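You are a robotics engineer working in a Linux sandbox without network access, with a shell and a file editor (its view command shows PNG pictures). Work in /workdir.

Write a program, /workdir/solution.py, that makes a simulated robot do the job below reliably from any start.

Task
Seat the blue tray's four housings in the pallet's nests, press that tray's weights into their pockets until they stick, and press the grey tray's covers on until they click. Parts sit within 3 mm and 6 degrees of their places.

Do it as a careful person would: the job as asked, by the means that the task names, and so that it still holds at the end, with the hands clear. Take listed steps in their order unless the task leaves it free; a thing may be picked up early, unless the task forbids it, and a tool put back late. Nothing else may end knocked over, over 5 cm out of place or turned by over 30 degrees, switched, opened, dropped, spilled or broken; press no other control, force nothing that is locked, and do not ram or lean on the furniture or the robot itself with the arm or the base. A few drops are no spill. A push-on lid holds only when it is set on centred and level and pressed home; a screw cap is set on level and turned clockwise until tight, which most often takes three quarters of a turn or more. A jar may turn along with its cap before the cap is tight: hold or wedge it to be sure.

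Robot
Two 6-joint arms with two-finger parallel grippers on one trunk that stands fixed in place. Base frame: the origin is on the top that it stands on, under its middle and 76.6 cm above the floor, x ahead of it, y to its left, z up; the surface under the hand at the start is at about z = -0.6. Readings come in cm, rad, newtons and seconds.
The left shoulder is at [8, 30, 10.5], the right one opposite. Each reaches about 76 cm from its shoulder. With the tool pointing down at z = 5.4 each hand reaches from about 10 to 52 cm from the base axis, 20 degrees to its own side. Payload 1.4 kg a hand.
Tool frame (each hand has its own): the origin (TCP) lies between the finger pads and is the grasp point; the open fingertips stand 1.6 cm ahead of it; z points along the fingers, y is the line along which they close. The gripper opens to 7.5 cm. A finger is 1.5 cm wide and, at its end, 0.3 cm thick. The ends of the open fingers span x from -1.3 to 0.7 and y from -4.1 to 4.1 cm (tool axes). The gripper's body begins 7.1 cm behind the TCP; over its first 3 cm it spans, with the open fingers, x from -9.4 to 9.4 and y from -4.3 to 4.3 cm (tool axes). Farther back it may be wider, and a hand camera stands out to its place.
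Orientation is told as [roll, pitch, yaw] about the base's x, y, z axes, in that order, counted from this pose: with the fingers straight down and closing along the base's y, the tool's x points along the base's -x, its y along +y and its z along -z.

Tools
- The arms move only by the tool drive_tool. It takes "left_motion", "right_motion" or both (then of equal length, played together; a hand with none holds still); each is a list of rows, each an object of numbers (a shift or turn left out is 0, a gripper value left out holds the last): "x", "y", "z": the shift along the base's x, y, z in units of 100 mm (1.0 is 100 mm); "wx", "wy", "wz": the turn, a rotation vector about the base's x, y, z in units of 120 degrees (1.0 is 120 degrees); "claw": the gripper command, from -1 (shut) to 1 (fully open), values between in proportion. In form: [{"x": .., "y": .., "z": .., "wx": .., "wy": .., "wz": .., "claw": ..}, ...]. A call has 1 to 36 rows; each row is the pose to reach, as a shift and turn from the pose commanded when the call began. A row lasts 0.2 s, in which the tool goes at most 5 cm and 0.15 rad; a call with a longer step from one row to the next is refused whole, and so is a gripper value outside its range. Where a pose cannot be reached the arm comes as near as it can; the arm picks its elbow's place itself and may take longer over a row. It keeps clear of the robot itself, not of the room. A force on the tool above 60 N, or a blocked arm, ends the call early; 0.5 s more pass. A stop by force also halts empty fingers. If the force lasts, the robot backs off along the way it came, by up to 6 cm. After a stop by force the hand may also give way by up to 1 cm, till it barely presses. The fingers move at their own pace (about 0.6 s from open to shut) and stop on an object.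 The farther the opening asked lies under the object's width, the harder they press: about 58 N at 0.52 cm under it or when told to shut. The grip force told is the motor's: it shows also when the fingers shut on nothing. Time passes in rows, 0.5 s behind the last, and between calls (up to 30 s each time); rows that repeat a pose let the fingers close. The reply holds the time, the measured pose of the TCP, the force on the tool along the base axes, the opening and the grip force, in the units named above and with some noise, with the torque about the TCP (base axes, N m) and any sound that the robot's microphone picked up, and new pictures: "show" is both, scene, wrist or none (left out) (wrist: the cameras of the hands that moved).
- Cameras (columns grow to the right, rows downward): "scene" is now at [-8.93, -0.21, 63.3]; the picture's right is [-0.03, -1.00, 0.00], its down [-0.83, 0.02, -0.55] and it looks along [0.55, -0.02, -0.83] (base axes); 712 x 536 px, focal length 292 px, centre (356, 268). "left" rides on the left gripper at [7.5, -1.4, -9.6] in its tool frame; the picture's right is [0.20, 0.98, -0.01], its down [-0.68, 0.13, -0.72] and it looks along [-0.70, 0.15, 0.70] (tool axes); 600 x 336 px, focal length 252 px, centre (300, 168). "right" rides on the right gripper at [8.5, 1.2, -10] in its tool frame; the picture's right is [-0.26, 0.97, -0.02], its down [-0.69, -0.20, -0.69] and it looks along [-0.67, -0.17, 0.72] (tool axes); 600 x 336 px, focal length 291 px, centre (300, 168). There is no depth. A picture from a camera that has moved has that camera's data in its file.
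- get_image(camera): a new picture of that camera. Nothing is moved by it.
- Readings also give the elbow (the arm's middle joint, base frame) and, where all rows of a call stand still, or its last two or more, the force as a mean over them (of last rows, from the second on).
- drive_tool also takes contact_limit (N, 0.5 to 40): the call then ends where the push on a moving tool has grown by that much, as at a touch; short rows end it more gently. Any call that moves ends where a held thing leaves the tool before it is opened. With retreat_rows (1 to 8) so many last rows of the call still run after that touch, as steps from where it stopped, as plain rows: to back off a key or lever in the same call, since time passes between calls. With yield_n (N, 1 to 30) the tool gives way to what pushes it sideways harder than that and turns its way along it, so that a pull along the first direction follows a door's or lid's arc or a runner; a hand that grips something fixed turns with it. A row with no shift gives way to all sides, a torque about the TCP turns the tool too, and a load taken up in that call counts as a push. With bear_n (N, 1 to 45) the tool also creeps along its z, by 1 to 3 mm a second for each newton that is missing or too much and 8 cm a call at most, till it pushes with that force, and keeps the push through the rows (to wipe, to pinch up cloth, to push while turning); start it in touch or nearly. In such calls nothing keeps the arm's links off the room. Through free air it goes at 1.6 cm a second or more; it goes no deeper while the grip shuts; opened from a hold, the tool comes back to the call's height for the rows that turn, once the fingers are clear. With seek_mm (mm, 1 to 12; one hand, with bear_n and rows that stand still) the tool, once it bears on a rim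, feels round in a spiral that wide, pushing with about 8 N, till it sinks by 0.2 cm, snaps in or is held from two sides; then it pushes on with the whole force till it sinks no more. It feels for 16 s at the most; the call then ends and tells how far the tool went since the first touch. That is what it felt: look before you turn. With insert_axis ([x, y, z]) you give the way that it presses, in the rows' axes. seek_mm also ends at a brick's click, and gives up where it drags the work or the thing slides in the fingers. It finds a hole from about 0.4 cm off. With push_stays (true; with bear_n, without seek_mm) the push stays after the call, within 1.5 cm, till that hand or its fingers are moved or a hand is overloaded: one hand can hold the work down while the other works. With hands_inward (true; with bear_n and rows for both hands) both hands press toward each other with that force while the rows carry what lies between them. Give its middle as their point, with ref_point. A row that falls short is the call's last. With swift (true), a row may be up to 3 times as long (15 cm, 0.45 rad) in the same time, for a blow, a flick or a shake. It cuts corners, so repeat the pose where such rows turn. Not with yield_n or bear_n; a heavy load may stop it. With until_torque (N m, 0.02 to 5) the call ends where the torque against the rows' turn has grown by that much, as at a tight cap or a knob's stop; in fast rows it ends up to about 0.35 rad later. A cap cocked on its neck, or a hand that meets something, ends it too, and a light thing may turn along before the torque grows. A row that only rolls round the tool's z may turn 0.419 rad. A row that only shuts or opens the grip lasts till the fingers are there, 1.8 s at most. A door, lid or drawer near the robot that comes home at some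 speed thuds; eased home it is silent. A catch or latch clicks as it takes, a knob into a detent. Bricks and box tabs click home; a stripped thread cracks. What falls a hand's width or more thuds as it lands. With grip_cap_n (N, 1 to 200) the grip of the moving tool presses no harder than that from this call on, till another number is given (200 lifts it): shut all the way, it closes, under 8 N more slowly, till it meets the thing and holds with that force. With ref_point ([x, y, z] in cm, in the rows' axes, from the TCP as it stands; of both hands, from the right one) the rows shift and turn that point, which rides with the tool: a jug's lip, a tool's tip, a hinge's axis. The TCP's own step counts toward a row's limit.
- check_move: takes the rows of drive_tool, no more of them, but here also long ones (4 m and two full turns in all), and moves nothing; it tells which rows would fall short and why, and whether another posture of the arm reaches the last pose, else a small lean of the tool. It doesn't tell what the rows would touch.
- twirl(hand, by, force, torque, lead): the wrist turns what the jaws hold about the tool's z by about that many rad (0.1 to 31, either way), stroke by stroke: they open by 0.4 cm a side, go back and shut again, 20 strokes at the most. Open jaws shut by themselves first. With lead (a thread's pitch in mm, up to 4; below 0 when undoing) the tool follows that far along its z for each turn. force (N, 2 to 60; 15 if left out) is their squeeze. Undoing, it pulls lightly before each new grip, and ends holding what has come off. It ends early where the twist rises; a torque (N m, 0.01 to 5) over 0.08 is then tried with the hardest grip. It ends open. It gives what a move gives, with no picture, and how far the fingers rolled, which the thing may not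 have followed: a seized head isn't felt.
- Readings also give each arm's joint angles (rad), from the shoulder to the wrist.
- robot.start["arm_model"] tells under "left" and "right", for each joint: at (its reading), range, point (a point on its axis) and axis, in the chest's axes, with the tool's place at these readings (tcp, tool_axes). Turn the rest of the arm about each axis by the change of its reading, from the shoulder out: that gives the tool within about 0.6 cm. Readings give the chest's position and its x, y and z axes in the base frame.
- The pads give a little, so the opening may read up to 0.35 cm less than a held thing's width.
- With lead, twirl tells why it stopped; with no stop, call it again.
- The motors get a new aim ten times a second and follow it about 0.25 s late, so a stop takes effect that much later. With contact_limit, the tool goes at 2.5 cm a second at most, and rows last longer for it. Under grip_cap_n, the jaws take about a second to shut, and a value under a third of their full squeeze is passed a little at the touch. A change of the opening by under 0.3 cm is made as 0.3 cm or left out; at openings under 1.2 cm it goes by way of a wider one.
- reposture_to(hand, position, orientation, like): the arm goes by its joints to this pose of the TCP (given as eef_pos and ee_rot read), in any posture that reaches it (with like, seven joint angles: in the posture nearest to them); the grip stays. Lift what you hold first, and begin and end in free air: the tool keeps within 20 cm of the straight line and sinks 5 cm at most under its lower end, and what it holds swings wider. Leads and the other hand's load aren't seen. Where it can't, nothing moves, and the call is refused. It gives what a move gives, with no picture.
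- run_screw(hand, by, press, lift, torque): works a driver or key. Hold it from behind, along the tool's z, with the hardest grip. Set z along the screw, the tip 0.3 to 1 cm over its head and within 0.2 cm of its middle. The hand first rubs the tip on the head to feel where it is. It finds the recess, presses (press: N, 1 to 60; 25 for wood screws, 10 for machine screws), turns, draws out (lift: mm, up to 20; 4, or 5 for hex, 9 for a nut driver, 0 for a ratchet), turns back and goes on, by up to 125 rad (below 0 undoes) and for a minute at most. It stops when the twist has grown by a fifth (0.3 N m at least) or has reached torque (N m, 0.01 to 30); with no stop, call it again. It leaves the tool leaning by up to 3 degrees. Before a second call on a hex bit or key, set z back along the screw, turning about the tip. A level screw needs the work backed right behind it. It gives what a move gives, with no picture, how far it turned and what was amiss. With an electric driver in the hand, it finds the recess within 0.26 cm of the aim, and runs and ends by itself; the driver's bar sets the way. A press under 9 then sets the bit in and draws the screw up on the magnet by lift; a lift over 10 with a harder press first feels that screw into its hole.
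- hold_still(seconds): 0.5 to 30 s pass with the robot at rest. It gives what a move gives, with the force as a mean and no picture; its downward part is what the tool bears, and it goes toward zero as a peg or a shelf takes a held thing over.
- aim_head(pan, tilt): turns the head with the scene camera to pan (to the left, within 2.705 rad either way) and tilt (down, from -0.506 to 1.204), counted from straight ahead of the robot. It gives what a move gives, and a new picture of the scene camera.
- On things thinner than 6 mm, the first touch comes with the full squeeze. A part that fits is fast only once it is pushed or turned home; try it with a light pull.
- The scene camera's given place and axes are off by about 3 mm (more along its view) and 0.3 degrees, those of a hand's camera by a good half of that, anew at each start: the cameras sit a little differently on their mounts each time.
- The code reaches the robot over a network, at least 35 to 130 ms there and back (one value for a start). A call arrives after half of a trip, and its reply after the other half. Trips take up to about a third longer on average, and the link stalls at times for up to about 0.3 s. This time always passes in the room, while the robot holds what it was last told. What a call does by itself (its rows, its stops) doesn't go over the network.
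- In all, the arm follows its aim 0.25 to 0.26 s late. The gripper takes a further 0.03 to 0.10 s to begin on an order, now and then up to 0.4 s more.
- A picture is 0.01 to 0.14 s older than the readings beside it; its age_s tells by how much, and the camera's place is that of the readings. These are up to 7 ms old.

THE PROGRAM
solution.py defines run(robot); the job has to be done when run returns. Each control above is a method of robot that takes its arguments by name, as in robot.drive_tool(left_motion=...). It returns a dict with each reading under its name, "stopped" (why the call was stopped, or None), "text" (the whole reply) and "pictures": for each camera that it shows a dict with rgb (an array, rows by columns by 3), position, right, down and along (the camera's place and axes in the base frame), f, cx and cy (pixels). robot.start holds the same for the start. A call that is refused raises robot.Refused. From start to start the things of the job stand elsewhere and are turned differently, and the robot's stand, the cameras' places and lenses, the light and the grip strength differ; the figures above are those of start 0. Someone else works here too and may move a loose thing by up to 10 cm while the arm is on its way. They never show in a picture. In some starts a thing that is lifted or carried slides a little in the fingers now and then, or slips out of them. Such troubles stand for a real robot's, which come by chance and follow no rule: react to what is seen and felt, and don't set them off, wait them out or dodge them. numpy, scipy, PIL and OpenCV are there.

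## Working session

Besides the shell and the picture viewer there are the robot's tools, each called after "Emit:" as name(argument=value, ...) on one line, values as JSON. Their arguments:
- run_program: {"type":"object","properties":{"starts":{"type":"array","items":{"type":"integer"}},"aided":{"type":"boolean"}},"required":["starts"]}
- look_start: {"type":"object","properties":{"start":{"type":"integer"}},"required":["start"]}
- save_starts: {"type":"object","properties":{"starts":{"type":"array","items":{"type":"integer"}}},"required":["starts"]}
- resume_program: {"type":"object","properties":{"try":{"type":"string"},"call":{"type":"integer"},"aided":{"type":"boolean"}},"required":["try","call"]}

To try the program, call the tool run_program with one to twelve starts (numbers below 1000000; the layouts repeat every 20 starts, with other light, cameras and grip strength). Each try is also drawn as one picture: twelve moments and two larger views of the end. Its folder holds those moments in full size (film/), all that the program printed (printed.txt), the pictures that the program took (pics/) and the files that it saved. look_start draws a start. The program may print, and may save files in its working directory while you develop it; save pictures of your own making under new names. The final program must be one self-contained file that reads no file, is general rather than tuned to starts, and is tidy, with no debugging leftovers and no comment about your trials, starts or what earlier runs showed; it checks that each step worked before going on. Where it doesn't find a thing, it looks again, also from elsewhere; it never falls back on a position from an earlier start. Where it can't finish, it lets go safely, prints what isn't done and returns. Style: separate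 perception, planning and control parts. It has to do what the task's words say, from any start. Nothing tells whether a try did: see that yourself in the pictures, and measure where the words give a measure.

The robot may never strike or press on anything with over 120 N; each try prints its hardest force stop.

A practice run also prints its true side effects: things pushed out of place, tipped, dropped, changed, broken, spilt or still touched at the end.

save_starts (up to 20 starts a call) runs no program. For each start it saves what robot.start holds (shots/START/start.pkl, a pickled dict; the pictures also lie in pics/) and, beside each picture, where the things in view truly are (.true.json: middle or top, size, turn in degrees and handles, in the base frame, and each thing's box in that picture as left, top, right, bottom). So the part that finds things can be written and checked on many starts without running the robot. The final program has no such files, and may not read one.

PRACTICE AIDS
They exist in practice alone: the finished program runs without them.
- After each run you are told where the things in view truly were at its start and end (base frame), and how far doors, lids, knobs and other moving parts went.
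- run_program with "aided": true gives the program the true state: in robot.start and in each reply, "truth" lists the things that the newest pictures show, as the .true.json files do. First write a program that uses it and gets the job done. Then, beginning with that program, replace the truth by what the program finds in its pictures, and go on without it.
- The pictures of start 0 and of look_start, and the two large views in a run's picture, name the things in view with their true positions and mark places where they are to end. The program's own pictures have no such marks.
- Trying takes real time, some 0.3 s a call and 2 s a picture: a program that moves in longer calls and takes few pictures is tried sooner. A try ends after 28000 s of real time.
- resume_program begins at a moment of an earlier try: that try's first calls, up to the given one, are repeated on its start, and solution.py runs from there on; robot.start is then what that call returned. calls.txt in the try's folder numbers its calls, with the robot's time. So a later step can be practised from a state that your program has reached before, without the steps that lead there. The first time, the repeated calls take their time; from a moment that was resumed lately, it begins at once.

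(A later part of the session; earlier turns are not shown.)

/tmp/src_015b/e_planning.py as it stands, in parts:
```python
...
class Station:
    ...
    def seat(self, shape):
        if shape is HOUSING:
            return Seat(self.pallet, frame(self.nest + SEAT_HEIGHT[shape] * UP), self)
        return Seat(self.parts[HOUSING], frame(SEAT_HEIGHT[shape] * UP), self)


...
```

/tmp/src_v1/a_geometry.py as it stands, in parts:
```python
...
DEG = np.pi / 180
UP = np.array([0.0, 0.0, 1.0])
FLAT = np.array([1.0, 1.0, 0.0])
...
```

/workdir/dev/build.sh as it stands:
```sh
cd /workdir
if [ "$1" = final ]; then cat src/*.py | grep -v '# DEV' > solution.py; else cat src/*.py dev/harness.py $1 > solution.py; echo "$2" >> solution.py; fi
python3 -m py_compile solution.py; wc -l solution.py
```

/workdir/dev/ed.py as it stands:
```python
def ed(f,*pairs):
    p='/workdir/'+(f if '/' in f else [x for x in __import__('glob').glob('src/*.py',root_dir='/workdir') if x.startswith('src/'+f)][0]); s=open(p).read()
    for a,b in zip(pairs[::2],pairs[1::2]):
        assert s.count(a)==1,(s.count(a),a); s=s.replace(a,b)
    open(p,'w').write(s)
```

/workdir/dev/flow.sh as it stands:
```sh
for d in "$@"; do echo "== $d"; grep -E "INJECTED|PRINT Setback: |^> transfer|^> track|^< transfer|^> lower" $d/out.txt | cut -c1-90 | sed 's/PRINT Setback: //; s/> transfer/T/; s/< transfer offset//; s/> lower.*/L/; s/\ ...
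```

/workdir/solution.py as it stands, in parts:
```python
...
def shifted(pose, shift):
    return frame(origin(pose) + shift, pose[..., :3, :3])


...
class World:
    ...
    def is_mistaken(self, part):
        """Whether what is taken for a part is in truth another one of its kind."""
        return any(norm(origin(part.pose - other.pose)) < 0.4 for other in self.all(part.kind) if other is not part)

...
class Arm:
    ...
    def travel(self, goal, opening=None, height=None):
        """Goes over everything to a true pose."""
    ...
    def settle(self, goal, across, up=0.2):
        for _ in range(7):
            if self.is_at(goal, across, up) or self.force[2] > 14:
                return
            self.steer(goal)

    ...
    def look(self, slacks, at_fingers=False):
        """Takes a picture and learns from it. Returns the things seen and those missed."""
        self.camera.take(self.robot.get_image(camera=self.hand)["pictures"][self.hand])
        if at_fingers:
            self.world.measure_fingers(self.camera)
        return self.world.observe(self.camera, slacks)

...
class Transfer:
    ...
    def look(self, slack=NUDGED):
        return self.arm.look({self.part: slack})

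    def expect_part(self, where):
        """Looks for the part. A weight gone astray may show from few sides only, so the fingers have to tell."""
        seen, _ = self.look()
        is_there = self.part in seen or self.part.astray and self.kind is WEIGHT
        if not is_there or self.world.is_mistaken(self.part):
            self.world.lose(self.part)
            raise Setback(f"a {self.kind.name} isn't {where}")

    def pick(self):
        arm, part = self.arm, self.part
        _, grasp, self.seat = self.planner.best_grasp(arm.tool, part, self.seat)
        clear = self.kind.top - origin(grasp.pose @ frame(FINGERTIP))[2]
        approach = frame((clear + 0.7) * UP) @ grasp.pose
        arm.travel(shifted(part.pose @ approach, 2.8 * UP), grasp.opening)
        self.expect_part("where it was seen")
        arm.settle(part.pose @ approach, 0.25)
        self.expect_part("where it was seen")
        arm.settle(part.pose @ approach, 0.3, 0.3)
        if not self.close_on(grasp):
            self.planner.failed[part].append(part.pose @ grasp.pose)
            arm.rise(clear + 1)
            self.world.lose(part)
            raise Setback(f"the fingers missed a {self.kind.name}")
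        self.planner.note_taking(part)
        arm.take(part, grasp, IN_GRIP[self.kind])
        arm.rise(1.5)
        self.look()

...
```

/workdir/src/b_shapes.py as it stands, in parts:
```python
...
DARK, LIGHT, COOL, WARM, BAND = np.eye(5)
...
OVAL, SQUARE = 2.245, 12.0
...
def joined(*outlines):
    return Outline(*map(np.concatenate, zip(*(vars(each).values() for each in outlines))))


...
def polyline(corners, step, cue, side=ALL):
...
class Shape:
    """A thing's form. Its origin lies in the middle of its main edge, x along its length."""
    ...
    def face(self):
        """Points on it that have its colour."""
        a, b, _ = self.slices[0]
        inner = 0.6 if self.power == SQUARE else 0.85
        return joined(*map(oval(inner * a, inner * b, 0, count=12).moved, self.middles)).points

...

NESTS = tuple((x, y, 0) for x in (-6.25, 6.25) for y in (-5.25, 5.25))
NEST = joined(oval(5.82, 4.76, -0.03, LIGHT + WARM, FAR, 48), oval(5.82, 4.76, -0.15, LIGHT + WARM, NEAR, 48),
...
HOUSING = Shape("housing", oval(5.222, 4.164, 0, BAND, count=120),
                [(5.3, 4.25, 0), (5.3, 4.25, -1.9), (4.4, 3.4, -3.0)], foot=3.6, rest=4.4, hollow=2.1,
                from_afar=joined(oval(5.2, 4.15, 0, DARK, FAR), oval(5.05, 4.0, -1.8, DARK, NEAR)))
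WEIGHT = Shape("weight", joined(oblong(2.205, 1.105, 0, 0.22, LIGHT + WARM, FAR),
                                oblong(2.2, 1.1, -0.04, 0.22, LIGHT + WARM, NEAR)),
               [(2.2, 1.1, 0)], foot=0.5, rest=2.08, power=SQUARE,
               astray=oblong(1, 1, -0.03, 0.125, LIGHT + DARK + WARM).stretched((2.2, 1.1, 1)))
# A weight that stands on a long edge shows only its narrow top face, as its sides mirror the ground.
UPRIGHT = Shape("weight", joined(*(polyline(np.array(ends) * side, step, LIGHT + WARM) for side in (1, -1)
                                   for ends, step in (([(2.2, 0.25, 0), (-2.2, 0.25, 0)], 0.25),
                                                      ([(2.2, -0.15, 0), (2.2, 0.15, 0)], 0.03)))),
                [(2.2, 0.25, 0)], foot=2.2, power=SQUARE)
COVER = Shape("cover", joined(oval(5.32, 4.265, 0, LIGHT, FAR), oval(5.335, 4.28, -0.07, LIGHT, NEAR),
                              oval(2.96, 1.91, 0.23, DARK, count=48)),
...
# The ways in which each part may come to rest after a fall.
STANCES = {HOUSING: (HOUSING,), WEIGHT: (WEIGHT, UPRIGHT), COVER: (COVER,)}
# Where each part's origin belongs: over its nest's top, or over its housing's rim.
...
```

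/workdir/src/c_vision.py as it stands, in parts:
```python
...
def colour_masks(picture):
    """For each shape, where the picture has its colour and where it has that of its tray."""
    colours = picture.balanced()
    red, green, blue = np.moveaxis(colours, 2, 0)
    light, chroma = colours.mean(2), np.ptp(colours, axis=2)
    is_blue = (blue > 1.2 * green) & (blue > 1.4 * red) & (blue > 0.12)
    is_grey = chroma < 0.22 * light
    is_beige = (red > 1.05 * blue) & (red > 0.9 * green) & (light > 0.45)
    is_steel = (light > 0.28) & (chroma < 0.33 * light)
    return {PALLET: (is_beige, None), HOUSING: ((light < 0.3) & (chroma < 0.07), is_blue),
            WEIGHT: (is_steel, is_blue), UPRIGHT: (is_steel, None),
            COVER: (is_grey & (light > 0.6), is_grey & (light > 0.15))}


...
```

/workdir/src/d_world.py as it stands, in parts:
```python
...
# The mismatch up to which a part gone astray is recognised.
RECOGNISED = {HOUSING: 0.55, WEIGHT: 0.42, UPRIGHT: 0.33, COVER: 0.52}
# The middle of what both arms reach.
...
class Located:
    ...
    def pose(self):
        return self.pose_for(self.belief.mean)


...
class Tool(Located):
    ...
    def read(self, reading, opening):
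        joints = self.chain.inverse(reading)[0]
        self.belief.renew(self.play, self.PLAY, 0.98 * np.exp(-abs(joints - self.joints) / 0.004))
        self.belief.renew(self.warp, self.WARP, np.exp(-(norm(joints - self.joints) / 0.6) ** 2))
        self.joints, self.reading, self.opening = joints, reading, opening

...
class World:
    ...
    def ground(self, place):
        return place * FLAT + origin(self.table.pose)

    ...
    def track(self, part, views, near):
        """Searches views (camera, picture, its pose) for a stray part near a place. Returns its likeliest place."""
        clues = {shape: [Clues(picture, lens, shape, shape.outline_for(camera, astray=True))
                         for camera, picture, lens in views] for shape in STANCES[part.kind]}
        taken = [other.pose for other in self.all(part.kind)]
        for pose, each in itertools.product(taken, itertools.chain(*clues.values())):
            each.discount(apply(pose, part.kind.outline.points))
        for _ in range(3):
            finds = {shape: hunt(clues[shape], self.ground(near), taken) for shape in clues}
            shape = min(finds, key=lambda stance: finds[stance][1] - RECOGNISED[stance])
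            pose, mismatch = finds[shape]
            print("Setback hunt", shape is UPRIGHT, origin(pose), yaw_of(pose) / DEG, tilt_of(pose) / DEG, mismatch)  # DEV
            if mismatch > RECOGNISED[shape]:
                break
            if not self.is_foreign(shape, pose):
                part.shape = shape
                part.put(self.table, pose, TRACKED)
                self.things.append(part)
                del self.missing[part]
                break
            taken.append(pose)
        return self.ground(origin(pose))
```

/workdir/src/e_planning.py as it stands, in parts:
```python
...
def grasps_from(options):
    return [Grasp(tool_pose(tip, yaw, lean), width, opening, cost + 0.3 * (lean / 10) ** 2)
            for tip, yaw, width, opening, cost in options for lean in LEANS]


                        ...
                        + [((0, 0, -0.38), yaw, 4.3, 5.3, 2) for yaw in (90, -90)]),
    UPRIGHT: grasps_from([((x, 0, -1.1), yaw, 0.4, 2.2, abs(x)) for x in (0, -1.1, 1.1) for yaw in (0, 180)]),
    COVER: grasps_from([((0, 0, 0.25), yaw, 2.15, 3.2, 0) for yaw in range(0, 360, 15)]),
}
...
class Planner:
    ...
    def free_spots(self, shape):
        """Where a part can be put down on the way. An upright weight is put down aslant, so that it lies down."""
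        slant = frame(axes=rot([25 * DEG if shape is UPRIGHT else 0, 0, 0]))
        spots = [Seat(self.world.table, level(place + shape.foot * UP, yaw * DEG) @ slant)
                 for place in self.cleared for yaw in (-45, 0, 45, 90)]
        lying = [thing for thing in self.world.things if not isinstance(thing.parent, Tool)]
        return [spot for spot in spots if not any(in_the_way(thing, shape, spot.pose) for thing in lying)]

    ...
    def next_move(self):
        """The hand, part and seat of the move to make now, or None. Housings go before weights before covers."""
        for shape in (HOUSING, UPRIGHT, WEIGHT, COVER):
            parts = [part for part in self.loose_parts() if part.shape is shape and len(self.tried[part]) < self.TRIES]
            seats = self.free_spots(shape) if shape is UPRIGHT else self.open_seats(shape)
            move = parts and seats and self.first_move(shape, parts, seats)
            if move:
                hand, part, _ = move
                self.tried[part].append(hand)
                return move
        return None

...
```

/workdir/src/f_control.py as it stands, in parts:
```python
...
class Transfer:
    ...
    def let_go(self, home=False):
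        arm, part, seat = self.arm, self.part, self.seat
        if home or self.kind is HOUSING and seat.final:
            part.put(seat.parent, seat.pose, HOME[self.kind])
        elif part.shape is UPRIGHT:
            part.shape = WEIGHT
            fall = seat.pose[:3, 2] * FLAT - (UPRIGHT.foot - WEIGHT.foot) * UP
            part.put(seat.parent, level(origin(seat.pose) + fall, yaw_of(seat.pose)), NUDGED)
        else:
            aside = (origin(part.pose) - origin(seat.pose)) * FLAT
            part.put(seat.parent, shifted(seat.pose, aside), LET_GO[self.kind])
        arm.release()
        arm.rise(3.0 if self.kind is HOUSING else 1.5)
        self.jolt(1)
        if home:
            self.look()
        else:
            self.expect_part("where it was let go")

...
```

```bash
cd /workdir && export OMP_NUM_THREADS=1 && rm -rf /tmp/src_v2 && cp -r src /tmp/src_v2 && python3 - <<'E'
exec(open('dev/ed.py').read())
s=open('src/b_shapes.py').read(); a=s.index('# A weight that stands on a long edge'); b=s.index('COVER = Shape("cover"'); open('src/b_shapes.py','w').write(s[:a]+s[b:])
ed('b','''NESTS = tuple(''','''def upright_weight(length, height):
    """A weight that stands on a narrow face. Only the top one shows well, as its sides mirror the ground."""
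    a, b = length / 2, 0.25
    edges = (([(a, b, 0), (-a, b, 0)], length / 18), ([(a, -0.6 * b, 0), (a, 0.6 * b, 0)], 0.03))
    outline = joined(*(polyline(side * np.array(ends), step, LIGHT + WARM) for ends, step in edges for side in (1, -1)))
    return Shape("weight", outline, [(a, b, 0)], foot=height, power=SQUARE)


NESTS = tuple(''','''COVER = Shape("cover"''','''ON_EDGE, ON_END = UPRIGHT = upright_weight(4.4, 2.2), upright_weight(2.2, 4.4)
COVER = Shape("cover"''','WEIGHT: (WEIGHT, UPRIGHT)','WEIGHT: (WEIGHT, *UPRIGHT)')
ed('c','UPRIGHT: (is_steel, None),','ON_EDGE: (is_steel, None), ON_END: (is_steel, None),')
ed('d','UPRIGHT: 0.33,','ON_EDGE: 0.33, ON_END: 0.34,','shape is UPRIGHT','shape in UPRIGHT and shape.foot')
ed('e','''    UPRIGHT: grasps_from([((x, 0, -1.1), yaw, 0.4, 2.2, abs(x)) for x in (0, -1.1, 1.1) for yaw in (0, 180)]),
''','''    ON_EDGE: grasps_from([((x, 0, -1.1), yaw, 0.4, 2.2, abs(x)) for x in (0, -1.1, 1.1) for yaw in (0, 180)]),
    ON_END: grasps_from([((0, 0, -0.9), yaw, 0.4, 1.6, 0) for yaw in (0, 180)]),
''','25 * DEG if shape is UPRIGHT','25 * DEG if shape in UPRIGHT','(HOUSING, UPRIGHT, WEIGHT, COVER)','(HOUSING, *UPRIGHT, WEIGHT, COVER)','self.free_spots(shape) if shape is UPRIGHT','self.free_spots(shape) if shape in UPRIGHT')
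ed('f','''        elif part.shape is UPRIGHT:
            part.shape = WEIGHT
            fall = seat.pose[:3, 2] * FLAT - (UPRIGHT.foot - WEIGHT.foot) * UP
''','''        elif part.shape in UPRIGHT:
            fall = seat.pose[:3, 2] * FLAT - (part.shape.foot - WEIGHT.foot) * UP
            part.shape = WEIGHT
''')
E
sh dev/build.sh dev/resume.py "START='/workdir/dev/st65.pkl'; EMPTY=(50,2,0); DONE=2; LAST=(43.3,-.16,5); SPOTS=[(29.9,22.9),(31.5,34.1),(43.8,24.1),(42.4,36)]; MOST_MOVES=5"; sed -n 191,195p runs/030_start65/calls.txt
```

```text
1916 solution.py
191 280.2 s drive_tool
192 280.2 s get_image
193 284.0 s drive_tool
194 290.2 s drive_tool
195 290.2 s get_image
```

Emit:
resume_program(try="030_start65", call=193, aided=true)

```text
start 65: the program ran to its end; ended at 630 s after 195 calls; force stops 0; side effects: none; picture: runs/031_start65/film.png
truly, at the start (base frame, cm): nest pallet middle [34.6, 1.7, 1.0], turned -86.0 degrees; speaker housing middle [29.9, 22.9, 2.3], turned -4.0 degrees; speaker housing middle [31.5, 34.1, 2.3], turned 125.0 degrees; speaker housing middle [43.8, 24.1, 2.3], turned -7.0 degrees; speaker housing middle [42.4, 36.0, 2.3], turned 9.0 degrees; ballast weight middle [52.9, 20.9, 1.6], turned 23.0 degrees; housing cover middle [42.1, -17.2, 1.0], turned 34.0 degrees; ballast weight middle [53.0, 26.3, 1.6], turned -2.0 degrees; housing cover middle [41.5, -27.9, 1.0], turned -170.0 degrees; ballast weight middle [52.7, 30.7, 1.6], turned 12.0 degrees; housing cover middle [29.7, -16.4, 1.0], turned -45.0 degrees; ballast weight middle [52.7, 36.5, 1.6], turned -174.0 degrees; housing cover middle [27.7, -26.8, 1.0], turned 146.0 degrees; housing tray middle [40.0, 28.5, 0.7], turned 90.0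 degrees; cover tray middle [34.2, -22.4, 0.2], turned -91.0 degrees; work board middle [44.6, 38.7, -0.1], turned -91.0 degrees
truly, at the end (base frame, cm): nest pallet middle [34.6, 1.7, 1.0], turned -86.0 degrees; speaker housing middle [28.7, -3.9, 2.7], turned 3.0 degrees; speaker housing middle [28.0, 6.5, 2.7], turned -177.0 degrees; speaker housing middle [41.1, -3.1, 2.7], turned 3.0 degrees; speaker housing middle [40.4, 7.2, 2.7], turned 3.0 degrees; ballast weight middle [40.4, 7.2, 2.8], turned -177.0 degrees; housing cover middle [28.2, 6.5, 4.9], turned 5.0 degrees; ballast weight middle [28.7, -3.9, 2.8], turned 1.0 degrees; housing cover middle [41.5, -27.9, 1.0], turned -170.0 degrees; housing cover middle [29.7, -16.4, 1.0], turned -45.0 degrees; ballast weight middle [41.1, -3.1, 2.8], turned -176.0 degrees; housing cover middle [27.7, -26.8, 1.0], turned 146.0 degrees; steel weight middle [27.4, -51.5, 1.3], turned -65.0 degrees; steel weight middle [27.6, -48.1, 1.0], turned 0.0 degrees; steel weight middle [29.1, -56.3, 1.0], turned 13.0 degrees; steel weight middle [28.9, -45.7, 1.7], turned 30.0 degrees
truly, parts that move: kitchen scale tare button slides from 0 (shut) to 2 (open) mm: -0 at the start, -0 to -0 on the way, -0 at the end
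Not done: 3 cover(s)
real 462 cpu 71
```

```bash
cd /workdir && sh dev/flow.sh runs/031_start* | cut -c1-160; grep -E "Setback hunt|close_on.grip" runs/031_start65/out.txt | sed -E 's/(\.[0-9]{2})[0-9]+/\1/g; s/ +/ /g' | cut -c1-130; sh dev/build.sh final; awk 'length>120' solution.py; grep -n "DEV\|note(\|truth\|open(" solution.py; cp solution.py /tmp/final_v2.py
```

```text
== runs/031_start65
 | > track_down [43.3  -0.16 -0.19]
T left W8 [2 | L |  [ 3.64 -3.2  28.34  6.13] [-1.35 -1.41 -4.44]
T left W8 [4 | the fingers missed a weight. | > track_down [28.94 21.48 -0.32]
T left W8 [4 | L |  ok
T left W9 [4 | L |  ok
T right C10  | L |  ok
PRINT Setback hunt 4.4 [38.78 0.48 5.24] 21.05 8.31 0.34
PRINT Setback hunt 4.4 [38.74 0.49 5.26] 17.78 4.10 0.26
 #38 t408 pick.close_on.grip l3 [38.54 0.99 6.09] e [-0.33 0.33 0.16] F [ 4 -1 4] o 0.86
 #39 t410 pick.close_on.grip l3 [38.56 1.04 6.09] e [-0.31 0.38 0.16] F [ 1 -1 1] o 1.66
 #42 t414 pick.close_on.grip l3 [38.68 1.37 6.14] e [-0.22 0.67 0.07] F [-4 4 1] o 0.4
 #68 t443 pick.close_on.grip l3 [28.59 22.21 2.32] e [-0.8 0.8 0.95] F [ 2 -6 25] o 0.0
 #69 t444 pick.close_on.grip l3 [29.07 22.64 2.35] e [-0.32 1.23 0.98] F [ 4 -3 22] o 3.06
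 #70 t445 pick.close_on.grip l3 [29.01 22.79 2.39] e [-0.38 1.38 1.02] F [ 3 -3 22] o 0.0
 #71 t447 pick.close_on.grip l3 [29.66 23.57 2.58] e [0.27 2.16 1.21] F [ 6 -2 22] o 3.02
 #72 t448 pick.close_on.grip l3 [28.76 22.88 2.38] e [-0.63 1.47 1.01] F [ 2 -2 20] o 0.0
 #73 t450 pick.close_on.grip l3 [29.14 23.14 2.42] e [-0.25 1.73 1.05] F [ 3 -1 18] o 3.06
PRINT Setback hunt False [29.22 25.91 0.84] 45.43 4.32 0.13
 #93 t506 pick.close_on.grip l3 [29.24 26.02 2.04] e [-0.03 -0.04 -0.02] F [-2 1 3] o 2.12
 #128 t543 pick.close_on.grip l3 [52.85 36.66 2.96] e [ 0.02 0.11 -0.01] F [5 1 5] o 2.12
 #172 t600 pick.close_on.grip r3 [ 42.04 -17.51 2.68] e [ 0.03 0.03 -0.04] F [-3 -1 1] o 2.2
1812 solution.py
880:        """Whether what is taken for a part is in truth another one of its kind."""
```

```bash
cd /workdir && export OMP_NUM_THREADS=1 && python3 - <<'E'
exec(open('dev/ed.py').read())
ed('f','''    def expect_part(self, where):
        """Looks for the part. A weight gone astray may show from few sides only, so the fingers have to tell."""
        seen, _ = self.look()
        is_there = self.part in seen or self.part.astray and self.kind is WEIGHT
        if not is_there or self.world.is_mistaken(self.part):
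''','''    def expect_part(self, where, may_hide=False):
        seen, _ = self.look()
        if not (self.part in seen or may_hide) or self.world.is_mistaken(self.part):
''','''        arm.travel(shifted(part.pose @ approach, 2.8 * UP), grasp.opening)
        self.expect_part("where it was seen")
        arm.settle(part.pose @ approach, 0.25)
        self.expect_part("where it was seen")
''','''        # A weight gone astray may show from few sides only, so the fingers have to tell whether it is there.
        may_hide = part.astray and self.kind is WEIGHT
        arm.travel(shifted(part.pose @ approach, 2.8 * UP), grasp.opening)
        self.expect_part("where it was seen", may_hide)
        arm.settle(part.pose @ approach, 0.25)
        self.expect_part("where it was seen", may_hide)
''')
ed('d','is in truth another one','is in fact another one')
E
sh dev/build.sh && timeout 500 python3 dev/fake.py 2 | tail -3; sh dev/build.sh final; awk 'length>120' solution.py; grep -n "DEV\|note(\|truth\|open(" solution.py; cp solution.py /tmp/final_v2.py
```

```text
1891 solution.py
All housings are seated, with their weights stuck and their covers clicked on.
real 30 cpu 30
time 352.8500000000004 calls 290 0
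1812 solution.py
```

Emit:
run_program(starts=[3319,48210,5511,912,70033,8154,24695,1376,650017,4438,33303,99906])

```text
start 3319: the program ran to its end; ended at 559 s after 433 calls; force stops 1, the hardest at 60 N; side effects: none; picture: runs/032_start3319/film.png
truly, at the start (base frame, cm): nest pallet middle [31.4, -10.0, 0.7], turned -88.0 degrees; speaker housing middle [30.2, 11.4, 2.0], turned 152.0 degrees; speaker housing middle [29.7, 22.2, 2.0], turned 42.0 degrees; speaker housing middle [41.9, 11.0, 2.0], turned 49.0 degrees; speaker housing middle [42.5, 21.9, 2.0], turned 26.0 degrees; ballast weight middle [51.4, 6.5, 1.3], turned 154.0 degrees; housing cover middle [35.3, -29.3, 0.7], turned 53.0 degrees; ballast weight middle [51.8, 12.5, 1.3], turned 170.0 degrees; housing cover middle [37.5, -41.1, 0.7], turned 25.0 degrees; ballast weight middle [52.1, 17.0, 1.3], turned -15.0 degrees; housing cover middle [23.7, -28.7, 0.7], turned 95.0 degrees; ballast weight middle [52.8, 22.0, 1.3], turned 168.0 degrees; housing cover middle [23.9, -40.0, 0.7], turned -17.0 degrees; mobile phone middle [43.3, 32.2, 0.3], turned -94.0 degrees; work board middle [45.2, 25.6, -0.4], turned -95.0 degrees; cover tray middle [29.8, -34.7, -0.1], turned -94.0 degrees
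truly, at the end (base frame, cm): nest pallet middle [31.4, -10.0, 0.7], turned -88.0 degrees; speaker housing middle [37.7, -15.1, 2.4], turned -179.0 degrees; speaker housing middle [25.0, -5.0, 2.4], turned 1.0 degrees; speaker housing middle [25.3, -15.4, 2.4], turned 1.0 degrees; speaker housing middle [37.5, -4.6, 2.4], turned 0.0 degrees; housing cover middle [37.7, -4.6, 4.6], turned 0.0 degrees; ballast weight middle [37.7, -15.1, 2.5], turned -179.0 degrees; housing cover middle [37.9, -15.1, 4.6], turned 2.0 degrees; ballast weight middle [25.0, -5.0, 2.5], turned 0.0 degrees; housing cover middle [24.8, -5.0, 4.6], turned -180.0 degrees; housing cover middle [25.5, -15.4, 4.6], turned 1.0 degrees; steel weight middle [22.6, -56.5, 1.0], turned 38.0 degrees; steel weight middle [23.7, -57.5, 1.3], turned 26.0 degrees; steel weight middle [22.3, -59.8, 0.7], turned -4.0 degrees; steel weight middle [27.5, -57.5, 1.4], turned 34.0 degrees; steel weight middle [26.9, -59.7, 2.0], turned -66.0 degrees
All housings are seated, with their weights stuck and their covers clicked on.

start 48210: the program ran to its end; ended at 567 s after 397 calls; force stops 0; side effects: none; picture: runs/032_start48210/film.png
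truly, at the start (base frame, cm): nest pallet middle [34.0, -8.3, 0.7], turned -96.0 degrees; speaker housing middle [31.1, 13.0, 2.0], turned -29.0 degrees; speaker housing middle [33.2, 23.5, 2.0], turned 5.0 degrees; speaker housing middle [43.3, 11.1, 2.0], turned -147.0 degrees; speaker housing middle [46.4, 22.9, 2.0], turned 53.0 degrees; ballast weight middle [53.4, 8.5, 1.2], turned 179.0 degrees; housing cover middle [37.5, -26.7, 0.7], turned -47.0 degrees; ballast weight middle [53.6, 14.2, 1.2], turned 175.0 degrees; housing cover middle [38.8, -38.0, 0.7], turned 36.0 degrees; ballast weight middle [54.9, 18.9, 1.2], turned -38.0 degrees; housing cover middle [25.5, -25.4, 0.7], turned -52.0 degrees; ballast weight middle [55.3, 24.2, 1.2], turned 5.0 degrees; housing cover middle [23.9, -36.9, 0.7], turned 125.0 degrees; mobile phone middle [45.6, 34.0, 0.3], turned -95.0 degrees; work board middle [47.3, 27.3, -0.4], turned -96.0 degrees; cover tray middle [31.1, -31.8, -0.1], turned -97.0 degrees
truly, at the end (base frame, cm): nest pallet middle [33.9, -8.3, 0.7], turned -96.0 degrees; speaker housing middle [39.5, -14.1, 2.4], turned 176.0 degrees; speaker housing middle [28.3, -2.5, 2.4], turned -6.0 degrees; speaker housing middle [27.2, -12.9, 2.4], turned 173.0 degrees; speaker housing middle [40.7, -3.8, 2.4], turned -7.0 degrees; ballast weight middle [39.5, -14.1, 2.5], turned 177.0 degrees; housing cover middle [39.7, -14.1, 4.5], turned -4.0 degrees; housing cover middle [40.5, -3.8, 4.5], turned 173.0 degrees; housing cover middle [28.5, -2.6, 4.5], turned -7.0 degrees; ballast weight middle [28.3, -2.5, 2.5], turned -9.0 degrees; housing cover middle [27.1, -12.9, 4.5], turned 173.0 degrees; steel weight middle [22.8, -54.2, 1.0], turned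 36.0 degrees; steel weight middle [23.8, -55.3, 1.3], turned 24.0 degrees; steel weight middle [22.3, -57.5, 0.7], turned -5.0 degrees; steel weight middle [27.0, -57.5, 2.0], turned -67.0 degrees; steel weight middle [27.6, -55.3, 1.4], turned 32.0 degrees
truly, parts that move: kitchen scale tare button slides from 0 (shut) to 2 (open) mm: -0 at the start, -0 to -0 on the way, -0 at the end
Setback: a cover isn't where it was seen.
All housings are seated, with their weights stuck and their covers clicked on.

start 5511: the program ran to its end; ended at 536 s after 410 calls; force stops 0; side effects: none; picture: runs/032_start5511/film.png
truly, at the start (base frame, cm): nest pallet middle [25.9, -9.3, 0.5], turned -90.0 degrees; speaker housing middle [24.2, 12.3, 1.8], turned -43.0 degrees; speaker housing middle [26.3, 23.1, 1.8], turned -15.0 degrees; speaker housing middle [37.2, 9.9, 1.8], turned -161.0 degrees; speaker housing middle [37.5, 21.7, 1.8], turned 92.0 degrees; ballast weight middle [47.3, 7.1, 1.1], turned 167.0 degrees; housing cover middle [31.8, -31.1, 0.5], turned -57.0 degrees; ballast weight middle [47.6, 11.6, 1.1], turned 159.0 degrees; housing cover middle [30.6, -41.5, 0.5], turned -16.0 degrees; ballast weight middle [48.4, 17.0, 1.1], turned 0.0 degrees; housing cover middle [19.7, -29.7, 0.5], turned 178.0 degrees; ballast weight middle [48.9, 21.6, 1.1], turned 179.0 degrees; housing cover middle [18.2, -39.4, 0.5], turned -11.0 degrees; mobile phone middle [39.8, 32.0, 0.1], turned -95.0 degrees; leaflet middle [51.5, -22.4, 12.5], turned -96.0 degrees; work board middle [41.5, 25.3, -0.6], turned -96.0 degrees
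truly, at the end (base frame, cm): nest pallet middle [25.9, -9.3, 0.5], turned -90.0 degrees; speaker housing middle [32.0, -14.6, 2.2], turned 179.0 degrees; speaker housing middle [19.7, -4.1, 2.2], turned -1.0 degrees; speaker housing middle [19.7, -14.5, 2.2], turned -180.0 degrees; speaker housing middle [32.0, -4.2, 2.2], turned 180.0 degrees; housing cover middle [32.2, -4.2, 4.4], turned 0.0 degrees; ballast weight middle [32.0, -14.6, 2.3], turned -180.0 degrees; housing cover middle [32.2, -14.6, 4.4], turned 1.0 degrees; ballast weight middle [19.7, -4.1, 2.3], turned -3.0 degrees; housing cover middle [19.9, -4.1, 4.4], turned 0.0 degrees; housing cover middle [19.9, -14.5, 4.4], turned 1.0 degrees; steel weight middle [17.6, -57.1, 1.1], turned 24.0 degrees; steel weight middle [16.5, -56.1, 0.8], turned 36.0 degrees; steel weight middle [21.3, -57.2, 1.2], turned 32.0 degrees; steel weight middle [20.7, -59.4, 1.8], turned -67.0 degrees; steel weight middle [25.1, -54.2, 0.8], turned -12.0 degrees
truly, parts that move: kitchen scale tare button slides from 0 (shut) to 2 (open) mm: -0 at the start, -0 to -0 on the way, -0 at the end
All housings are seated, with their weights stuck and their covers clicked on.

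start 912: the program ran to its end; ended at 464 s after 373 calls; force stops 0; side effects: none; picture: runs/032_start912/film.png
truly, at the start (base frame, cm): nest pallet middle [29.8, 1.5, 1.0], turned -83.0 degrees; speaker housing middle [24.5, 20.5, 2.3], turned 7.0 degrees; speaker housing middle [23.5, 33.6, 2.3], turned 23.0 degrees; speaker housing middle [37.6, 22.9, 2.3], turned -32.0 degrees; speaker housing middle [36.5, 34.3, 2.3], turned -164.0 degrees; ballast weight middle [46.8, 20.7, 1.5], turned 176.0 degrees; housing cover middle [39.6, -17.3, 1.0], turned 152.0 degrees; ballast weight middle [45.6, 25.8, 1.5], turned -1.0 degrees; housing cover middle [41.3, -29.6, 1.0], turned -161.0 degrees; ballast weight middle [46.3, 31.2, 1.5], turned 3.0 degrees; housing cover middle [27.5, -18.4, 1.0], turned -130.0 degrees; ballast weight middle [45.1, 36.7, 1.5], turned -1.0 degrees; housing cover middle [28.8, -30.1, 1.0], turned 60.0 degrees; housing tray middle [33.1, 27.7, 0.7], turned 93.0 degrees; work board middle [36.3, 38.3, -0.1], turned -84.0 degrees; cover tray middle [33.4, -23.6, 0.1], turned -84.0 degrees
truly, at the end (base frame, cm): nest pallet middle [29.8, 1.5, 1.0], turned -83.0 degrees; speaker housing middle [24.3, -4.4, 2.7], turned 6.0 degrees; speaker housing middle [23.0, 6.0, 2.7], turned 7.0 degrees; speaker housing middle [36.6, -2.9, 2.7], turned 6.0 degrees; speaker housing middle [35.4, 7.4, 2.7], turned -172.0 degrees; ballast weight middle [36.6, -2.9, 2.7], turned -172.0 degrees; housing cover middle [22.8, 6.0, 4.8], turned -173.0 degrees; housing cover middle [36.4, -2.9, 4.8], turned -174.0 degrees; ballast weight middle [35.4, 7.4, 2.7], turned 8.0 degrees; housing cover middle [35.2, 7.4, 4.8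], turned -172.0 degrees; housing cover middle [24.1, -4.4, 4.8], turned -173.0 degrees; steel weight middle [30.1, -53.3, 1.2], turned -58.0 degrees; steel weight middle [29.9, -49.9, 1.0], turned 7.0 degrees; steel weight middle [29.6, -46.5, 1.2], turned 49.0 degrees; steel weight middle [30.9, -47.4, 1.6], turned 36.0 degrees; steel weight middle [33.7, -49.9, 1.6], turned -161.0 degrees
truly, parts that move: kitchen scale tare button slides from 0 (shut) to 2 (open) mm: -0 at the start, -0 to -0 on the way, -0 at the end
All housings are seated, with their weights stuck and their covers clicked on.

start 70033: the program ran to its end; ended at 451 s after 343 calls; force stops 0; side effects: none; picture: runs/032_start70033/film.png
truly, at the start (base frame, cm): nest pallet middle [33.0, 7.0, 0.6], turned -91.0 degrees; speaker housing middle [26.9, 30.1, 1.9], turned -17.0 degrees; speaker housing middle [27.7, 40.6, 1.9], turned 170.0 degrees; speaker housing middle [41.3, 27.7, 1.9], turned 176.0 degrees; speaker housing middle [41.5, 39.7, 1.9], turned 15.0 degrees; ballast weight middle [50.8, 24.8, 1.1], turned -2.0 degrees; housing cover middle [38.4, -12.8, 0.6], turned -112.0 degrees; ballast weight middle [50.8, 29.7, 1.1], turned -163.0 degrees; housing cover middle [36.7, -23.7, 0.6], turned 10.0 degrees; ballast weight middle [51.4, 35.5, 1.1], turned -11.0 degrees; housing cover middle [25.0, -11.3, 0.6], turned 32.0 degrees; housing cover middle [23.4, -22.4, 0.6], turned -161.0 degrees; housing tray middle [38.1, 33.5, 0.3], turned 87.0 degrees; steel weight middle [32.4, -36.9, 0.9], turned -8.0 degrees; steel weight middle [39.9, -41.1, 1.3], turned -128.0 degrees; steel weight middle [37.7, -41.0, 0.9], turned -78.0 degrees
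truly, at the end (base frame, cm): nest pallet middle [33.0, 7.0, 0.6], turned -91.0 degrees; speaker housing middle [26.8, 1.8, 2.3], turned -1.0 degrees; speaker housing middle [27.0, 12.3, 2.3], turned 179.0 degrees; speaker housing middle [39.1, 1.7, 2.3], turned -179.0 degrees; speaker housing middle [39.3, 12.1, 2.3], turned 0.0 degrees; ballast weight middle [39.1, 1.7, 2.4], turned -1.0 degrees; housing cover middle [38.9, 1.7, 4.4], turned -179.0 degrees; housing cover middle [26.8, 12.3, 4.4], turned -180.0 degrees; housing cover middle [39.5, 12.1, 4.4], turned 0.0 degrees; housing cover middle [26.6, 1.8, 4.4], turned 178.0 degrees; steel weight middle [25.2, -53.5, 1.4], turned -48.0 degrees; steel weight middle [26.4, -51.0, 1.7], turned 82.0 degrees; steel weight middle [24.8, -50.9, 0.6], turned 11.0 degrees; steel weight middle [26.3, -51.4, 1.2], turned 131.0 degrees; steel weight middle [25.5, -54.4, 0.9], turned -155.0 degrees; steel weight middle [23.3, -46.0, 0.8], turned -67.0 degrees
truly, parts that move: kitchen scale tare button slides from 0 (shut) to 2 (open) mm: -0 at the start, -0 to -0 on the way, -0 at the end
All housings are seated, with their weights stuck and their covers clicked on.

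start 8154: the program ran to its end; ended at 526 s after 384 calls; force stops 0; side effects: none; picture: runs/032_start8154/film.png
truly, at the start (base frame, cm): nest pallet middle [33.1, 4.2, 1.1], turned -96.0 degrees; speaker housing middle [30.8, 27.5, 2.4], turned -7.0 degrees; speaker housing middle [29.9, 38.3, 2.4], turned 77.0 degrees; speaker housing middle [43.0, 25.7, 2.4], turned 168.0 degrees; speaker housing middle [43.9, 38.1, 2.4], turned 20.0 degrees; ballast weight middle [53.1, 21.6, 1.6], turned 152.0 degrees; housing cover middle [39.2, -14.0, 1.1], turned 157.0 degrees; ballast weight middle [53.4, 27.6, 1.6], turned 173.0 degrees; housing cover middle [37.1, -25.3, 1.1], turned -130.0 degrees; ballast weight middle [54.0, 32.3, 1.6], turned 163.0 degrees; housing cover middle [21.5, -12.4, 1.2], turned -6.0 degrees; ballast weight middle [54.8, 37.7, 1.6], turned 174.0 degrees; housing cover middle [25.9, -22.6, 1.1], turned 84.0 degrees; housing tray middle [41.1, 31.2, 0.8], turned 84.0 degrees; steel weight middle [30.9, -38.7, 1.4], turned -12.0 degrees; work board middle [47.3, 40.8, 0.0], turned -96.0 degrees
truly, at the end (base frame, cm): nest pallet middle [33.1, 4.2, 1.1], turned -96.0 degrees; speaker housing middle [26.4, -0.4, 2.8], turned -6.0 degrees; speaker housing middle [27.4, 10.1, 2.8], turned -5.0 degrees; speaker housing middle [38.7, -1.6, 2.8], turned 174.0 degrees; speaker housing middle [39.8, 8.8, 2.8], turned -5.0 degrees; housing cover middle [26.2, -0.4, 4.9], turned 173.0 degrees; housing cover middle [38.5, -1.6, 4.9], turned 174.0 degrees; housing cover middle [40.0, 8.8, 4.9], turned -6.0 degrees; ballast weight middle [38.7, -1.6, 2.9], turned 174.0 degrees; housing cover middle [27.6, 10.0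, 4.9], turned -6.0 degrees; steel weight middle [24.1, -52.5, 2.2], turned 78.0 degrees; steel weight middle [22.7, -54.8, 1.9], turned -52.0 degrees; steel weight middle [24.0, -52.8, 1.7], turned 127.0 degrees; steel weight middle [22.4, -52.2, 1.1], turned 7.0 degrees; steel weight middle [22.9, -55.8, 1.4], turned -158.0 degrees; steel weight middle [21.3, -47.3, 1.3], turned -71.0 degrees
truly, parts that move: kitchen scale tare button slides from 0 (shut) to 2 (open) mm: -0 at the start, -0 to -0 on the way, -0 at the end
Setback: a housing isn't where it was seen.
All housings are seated, with their weights stuck and their covers clicked on.

start 24695: the program ran to its end; ended at 946 s after 780 calls; force stops 1, the hardest at 60 N; side effects: none; picture: runs/032_start24695/film.png
truly, at the start (base frame, cm): nest pallet middle [33.9, 5.6, 0.7], turned -86.0 degrees; speaker housing middle [26.4, 27.2, 2.0], turned 5.0 degrees; speaker housing middle [23.6, 38.9, 2.0], turned -148.0 degrees; speaker housing middle [39.1, 27.7, 2.0], turned 178.0 degrees; speaker housing middle [36.8, 38.5, 2.0], turned 64.0 degrees; ballast weight middle [49.1, 27.3, 1.2], turned -178.0 degrees; housing cover middle [41.5, -12.9, 0.7], turned 34.0 degrees; ballast weight middle [48.5, 33.0, 1.2], turned 2.0 degrees; housing cover middle [42.8, -24.1, 0.7], turned -173.0 degrees; ballast weight middle [47.9, 38.0, 1.2], turned 9.0 degrees; housing cover middle [28.8, -12.7, 0.7], turned -150.0 degrees; ballast weight middle [47.0, 42.9, 1.2], turned 176.0 degrees; housing cover middle [31.0, -24.4, 0.7], turned 110.0 degrees; housing tray middle [35.8, 33.3, 0.4], turned 98.0 degrees; steel weight middle [40.2, -37.4, 1.0], turned 1.0 degrees;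 steel weight middle [40.0, -40.6, 0.7], turned -48.0 degrees
truly, at the end (base frame, cm): nest pallet middle [33.9, 5.6, 0.7], turned -86.0 degrees; speaker housing middle [28.1, 0.0, 2.4], turned 4.0 degrees; speaker housing middle [27.3, 10.3, 2.4], turned -175.0 degrees; speaker housing middle [40.4, 0.8, 2.4], turned -177.0 degrees; speaker housing middle [39.7, 11.2, 2.4], turned 4.0 degrees; ballast weight middle [40.4, 0.8, 2.4], turned -177.0 degrees; housing cover middle [27.1, 10.3, 4.5], turned -175.0 degrees; housing cover middle [40.6, 0.8, 4.5], turned 2.0 degrees; housing cover middle [39.8, 11.2, 4.5], turned 5.0 degrees; housing cover middle [27.9, 0.0, 4.5], turned -176.0 degrees; steel weight middle [32.7, -47.9, 0.9], turned -58.0 degrees; steel weight middle [32.4, -44.4, 0.7], turned 7.0 degrees; steel weight middle [34.9, -52.4, 0.7], turned 20.0 degrees; steel weight middle [35.8, -54.9, 1.5], turned -39.0 degrees; steel weight middle [36.6, -52.3, 1.8], turned 91.0 degrees; steel weight middle [36.5, -52.7, 1.3], turned 140.0 degrees
truly, parts that move: kitchen scale tare button slides from 0 (shut) to 2 (open) mm: -0 at the start, -0 to -0 on the way, -0 at the end
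All housings are seated, with their weights stuck and their covers clicked on.

start 1376: the program ran to its end; ended at 493 s after 348 calls; force stops 0; side effects: none; picture: runs/032_start1376/film.png
truly, at the start (base frame, cm): nest pallet middle [32.1, 4.9, 0.4], turned -86.0 degrees; speaker housing middle [25.6, 23.7, 1.7], turned 12.0 degrees; speaker housing middle [23.8, 36.6, 1.7], turned 58.0 degrees; speaker housing middle [37.5, 26.4, 1.7], turned 142.0 degrees; speaker housing middle [40.0, 37.2, 1.7], turned 48.0 degrees; ballast weight middle [48.2, 23.7, 1.0], turned -3.0 degrees; housing cover middle [37.2, -13.4, 0.4], turned -157.0 degrees; ballast weight middle [48.9, 28.5, 1.0], turned 179.0 degrees; housing cover middle [39.5, -24.7, 0.4], turned -67.0 degrees; ballast weight middle [48.8, 34.3, 1.0], turned -174.0 degrees; housing cover middle [25.6, -12.7, 0.5], turned 38.0 degrees; ballast weight middle [48.6, 39.6, 1.0], turned 9.0 degrees; housing cover middle [26.4, -23.9, 0.4], turned 7.0 degrees; housing tray middle [35.5, 31.2, 0.1], turned 90.0 degrees; steel weight middle [33.6, -39.3, 0.7], turned -5.0 degrees; work board middle [40.5, 41.6, -0.7], turned -90.0 degrees
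truly, at the end (base frame, cm): nest pallet middle [32.1, 4.9, 0.4], turned -86.0 degrees; speaker housing middle [26.3, -0.8, 2.1], turned 4.0 degrees; speaker housing middle [25.5, 9.6, 2.1], turned 3.0 degrees; speaker housing middle [38.6, 0.2, 2.1], turned -175.0 degrees; speaker housing middle [37.9, 10.6, 2.1], turned 4.0 degrees; ballast weight middle [26.3, -0.8, 2.2], turned 5.0 degrees; housing cover middle [25.3, 9.6, 4.3], turned -175.0 degrees; ballast weight middle [38.6, 0.2, 2.2], turned -175.0 degrees; housing cover middle [38.8, 0.2, 4.3], turned 4.0 degrees; housing cover middle [37.7, 10.6, 4.3], turned -176.0 degrees; housing cover middle [26.5, -0.8, 4.3], turned 4.0 degrees; steel weight middle [25.1, -49.0, 0.7], turned -64.0 degrees; steel weight middle [26.8, -53.8, 0.4], turned 14.0 degrees; steel weight middle [28.5, -53.8, 1.6], turned 85.0 degrees; steel weight middle [27.4, -56.3, 1.3], turned -45.0 degrees; steel weight middle [28.4, -54.2, 1.1], turned 134.0 degrees
truly, parts that move: kitchen scale tare button slides from 0 (shut) to 2 (open) mm: -0 at the start, -0 to -0 on the way, -0 at the end
Setback: a cover isn't where it was seen.
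All housings are seated, with their weights stuck and their covers clicked on.

start 650017: the program ran to its end; ended at 865 s after 510 calls; force stops 1, the hardest at 60 N; side effects: none; picture: runs/032_start650017/film.png
truly, at the start (base frame, cm): nest pallet middle [32.7, 1.1, 0.4], turned -89.0 degrees; speaker housing middle [24.6, 21.3, 1.7], turned 28.0 degrees; speaker housing middle [25.0, 31.4, 1.7], turned -162.0 degrees; speaker housing middle [39.3, 21.3, 1.7], turned 116.0 degrees; speaker housing middle [37.2, 33.3, 1.7], turned -163.0 degrees; ballast weight middle [48.0, 19.2, 1.0], turned -4.0 degrees; housing cover middle [36.8, -17.7, 0.4], turned -92.0 degrees; ballast weight middle [47.5, 24.6, 1.0], turned 7.0 degrees; housing cover middle [38.3, -28.8, 0.4], turned -168.0 degrees; ballast weight middle [47.4, 29.5, 1.0], turned 13.0 degrees; housing cover middle [22.0, -16.4, 0.5], turned 177.0 degrees; ballast weight middle [48.0, 34.3, 1.0], turned -166.0 degrees; housing cover middle [23.8, -30.3, 0.4], turned -8.0 degrees; housing tray middle [34.8, 26.8, 0.1], turned 90.0 degrees; work board middle [40.5, 36.9, -0.7], turned -89.0 degrees; cover tray middle [30.8, -24.1, -0.4], turned -82.0 degrees
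truly, at the end (base frame, cm): nest pallet middle [32.7, 1.1, 0.4], turned -89.0 degrees; speaker housing middle [39.0, -3.9, 2.1], turned 1.0 degrees; speaker housing middle [26.3, 6.1, 2.1], turned -179.0 degrees; speaker housing middle [26.5, -4.2, 2.1], turned -180.0 degrees; speaker housing middle [38.8, 6.6, 2.1], turned -179.0 degrees; housing cover middle [26.5, 6.1, 4.3], turned 2.0 degrees; housing cover middle [38.8, -3.9, 4.3], turned -179.0 degrees; housing cover middle [26.3, -4.2, 4.3], turned 180.0 degrees; ballast weight middle [39.9, 6.8, 2.5], turned -135.0 degrees; housing cover middle [23.8, -30.3, 0.4], turned -8.0 degrees; steel weight middle [26.4, -53.9, 0.7], turned -63.0 degrees; steel weight middle [26.5, -50.5, 0.4], turned 2.0 degrees; steel weight middle [26.5, -47.1, 0.7], turned 44.0 degrees; steel weight middle [27.7, -48.0, 1.1], turned 31.0 degrees; steel weight middle [30.3, -50.8, 1.1], turned -166.0 degrees; steel weight middle [31.1, -49.9, 1.7], turned -60.0 degrees
Setback: a weight isn't where it was seen.
Not done: 1 weight(s), 1 cover(s)

start 4438: the program ran to its end; ended at 465 s after 344 calls; force stops 0; side effects: none; picture: runs/032_start4438/film.png
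truly, at the start (base frame, cm): nest pallet middle [30.5, -2.6, 1.1], turned -91.0 degrees; speaker housing middle [26.3, 19.7, 2.5], turned 16.0 degrees; speaker housing middle [20.8, 29.6, 2.5], turned 111.0 degrees; speaker housing middle [38.3, 20.7, 2.5], turned -106.0 degrees; speaker housing middle [35.5, 31.9, 2.5], turned 14.0 degrees; ballast weight middle [47.3, 18.3, 1.7], turned 9.0 degrees; housing cover middle [40.3, -20.6, 1.2], turned 66.0 degrees; ballast weight middle [46.4, 23.8, 1.7], turned -161.0 degrees; housing cover middle [40.8, -31.8, 1.2], turned 146.0 degrees; ballast weight middle [46.2, 29.0, 1.7], turned -178.0 degrees; housing cover middle [28.3, -21.0, 1.2], turned -139.0 degrees; ballast weight middle [46.1, 34.5, 1.7], turned -167.0 degrees; housing cover middle [26.8, -32.5, 1.2], turned -167.0 degrees; housing tray middle [33.8, 25.8, 0.9], turned 93.0 degrees; cover tray middle [33.7, -26.5, 0.3], turned -88.0 degrees; work board middle [37.3, 35.9, 0.1], turned -90.0 degrees
truly, at the end (base frame, cm): nest pallet middle [30.5, -2.6, 1.1], turned -91.0 degrees; speaker housing middle [24.2, -7.6, 2.9], turned -1.0 degrees; speaker housing middle [24.4, 2.8, 2.9], turned 179.0 degrees; speaker housing middle [36.6, -7.9, 2.9], turned 178.0 degrees; speaker housing middle [36.9, 2.5, 2.9], turned -1.0 degrees; ballast weight middle [36.6, -7.9, 2.9], turned -3.0 degrees; housing cover middle [37.1, 2.5, 5.0], turned -1.0 degrees; housing cover middle [36.4, -7.9, 5.0], turned 178.0 degrees; housing cover middle [24.2, 2.8, 5.0], turned 178.0 degrees; ballast weight middle [36.9, 2.5, 2.9], turned 179.0 degrees; housing cover middle [24.0, -7.6, 5.0], turned 178.0 degrees; steel weight middle [27.0, -52.0, 1.2], turned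 2.0 degrees; steel weight middle [27.0, -55.5, 1.4], turned -63.0 degrees; steel weight middle [27.1, -48.7, 1.4], turned 44.0 degrees; steel weight middle [28.3, -49.6, 1.8], turned 31.0 degrees; steel weight middle [30.8, -52.4, 1.8], turned -166.0 degrees
truly, parts that move: kitchen scale tare button slides from 0 (shut) to 2 (open) mm: -0 at the start, -0 to -0 on the way, -0 at the end
All housings are seated, with their weights stuck and their covers clicked on.

start 33303: the program ran to its end; ended at 546 s after 405 calls; force stops 0; side effects: none; picture: runs/032_start33303/film.png
truly, at the start (base frame, cm): nest pallet middle [27.9, -22.9, 1.0], turned -94.0 degrees; speaker housing middle [24.7, 1.2, 2.3], turned -67.0 degrees; speaker housing middle [24.5, 12.1, 2.3], turned -6.0 degrees; speaker housing middle [37.7, -3.3, 2.3], turned 145.0 degrees; speaker housing middle [39.1, 8.2, 2.3], turned -166.0 degrees; ballast weight middle [46.9, -5.9, 1.6], turned 170.0 degrees; housing cover middle [32.8, -41.8, 1.0], turned -82.0 degrees; ballast weight middle [47.9, -0.5, 1.6], turned -3.0 degrees; housing cover middle [31.8, -53.0, 1.0], turned 178.0 degrees; ballast weight middle [48.5, 5.3, 1.6], turned 171.0 degrees; housing cover middle [18.7, -40.0, 1.0], turned 13.0 degrees; ballast weight middle [48.5, 9.8, 1.6], turned 165.0 degrees; housing cover middle [19.4, -50.8, 1.0], turned -5.0 degrees; leaflet middle [51.7, -34.3, 13.0], turned -96.0 degrees; mobile phone middle [39.3, 20.0, 0.6], turned -95.0 degrees; work board middle [41.1, 13.3, -0.1], turned -96.0 degrees
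truly, at the end (base frame, cm): nest pallet middle [27.9, -22.9, 1.0], turned -94.0 degrees; speaker housing middle [21.4, -27.5, 2.7], turned 175.0 degrees; speaker housing middle [34.5, -18.3, 2.7], turned -5.0 degrees; speaker housing middle [33.6, -28.6, 2.7], turned 175.0 degrees; speaker housing middle [22.2, -17.3, 2.7], turned 176.0 degrees; housing cover middle [34.7, -18.3, 4.9], turned -6.0 degrees; ballast weight middle [34.5, -18.3, 2.8], turned -4.0 degrees; housing cover middle [33.4, -28.6, 4.9], turned 176.0 degrees; ballast weight middle [22.2, -17.3, 2.8], turned 173.0 degrees; housing cover middle [22.0, -17.3, 4.9], turned 175.0 degrees; ballast weight middle [21.4, -27.5, 2.8], turned 174.0 degrees; housing cover middle [21.6, -27.6, 4.9], turned -6.0 degrees; kitchen scale tare button middle [26.4, 46.0, 1.6], slid to -0.0 (shut 0.0, open 0.2); cover tray middle [25.5, -46.7, 0.2], turned -96.0 degrees; steel weight middle [25.8, -66.4, 1.3], turned -11.0 degrees; kitchen scale middle [34.4, 52.4, 0.6], turned -84.0 degrees
truly, parts that move: kitchen scale tare button slides from 0 (shut) to 2 (open) mm: -0 at the start, -0 to -0 on the way, -0 at the end
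All housings are seated, with their weights stuck and their covers clicked on.

start 99906: the program ran to its end; ended at 541 s after 394 calls; force stops 0; side effects: none; picture: runs/032_start99906/film.png
truly, at the start (base frame, cm): nest pallet middle [32.3, -2.8, 0.4], turned -90.0 degrees; speaker housing middle [31.1, 18.0, 1.8], turned 158.0 degrees; speaker housing middle [27.9, 30.9, 1.8], turned -8.0 degrees; speaker housing middle [43.4, 18.7, 1.8], turned -30.0 degrees; speaker housing middle [41.5, 30.1, 1.8], turned -48.0 degrees; ballast weight middle [52.2, 15.4, 1.0], turned -175.0 degrees; housing cover middle [39.6, -22.0, 0.5], turned -61.0 degrees; ballast weight middle [51.8, 20.8, 1.0], turned -178.0 degrees; housing cover middle [40.1, -33.0, 0.5], turned -162.0 degrees; ballast weight middle [52.6, 25.2, 1.0], turned 168.0 degrees; housing cover middle [26.1, -21.1, 0.5], turned 174.0 degrees; ballast weight middle [52.4, 30.4, 1.0], turned -158.0 degrees; housing cover middle [27.2, -33.1, 0.5], turned 141.0 degrees; housing tray middle [39.2, 23.5, 0.2], turned 88.0 degrees; work board middle [44.7, 33.6, -0.6], turned -92.0 degrees; cover tray middle [32.6, -27.3, -0.4], turned -92.0 degrees
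truly, at the end (base frame, cm): nest pallet middle [32.3, -2.8, 0.4], turned -90.0 degrees; speaker housing middle [26.1, -8.1, 2.2], turned -180.0 degrees; speaker housing middle [26.1, 2.3, 2.2], turned 2.0 degrees; speaker housing middle [38.6, -8.0, 2.2], turned 0.0 degrees; speaker housing middle [38.5, 2.5, 2.2], turned 0.0 degrees; ballast weight middle [38.6, -8.0, 2.2], turned 179.0 degrees; housing cover middle [38.8, -8.0, 4.3], turned -1.0 degrees; housing cover middle [38.7, 2.5, 4.3], turned 0.0 degrees; ballast weight middle [38.5, 2.5, 2.2], turned -179.0 degrees; housing cover middle [25.9, 2.3, 4.3], turned 179.0 degrees; housing cover middle [25.9, -8.1, 4.3], turned -180.0 degrees; steel weight middle [25.2, -52.7, 0.5], turned -1.0 degrees; steel weight middle [25.5, -49.4, 0.7], turned 40.0 degrees; steel weight middle [26.6, -50.4, 1.1], turned 28.0 degrees; steel weight middle [25.0, -56.2, 0.7], turned -67.0 degrees; steel weight middle [29.9, -52.4, 1.8], turned -63.0 degrees
All housings are seated, with their weights stuck and their covers clicked on.
```

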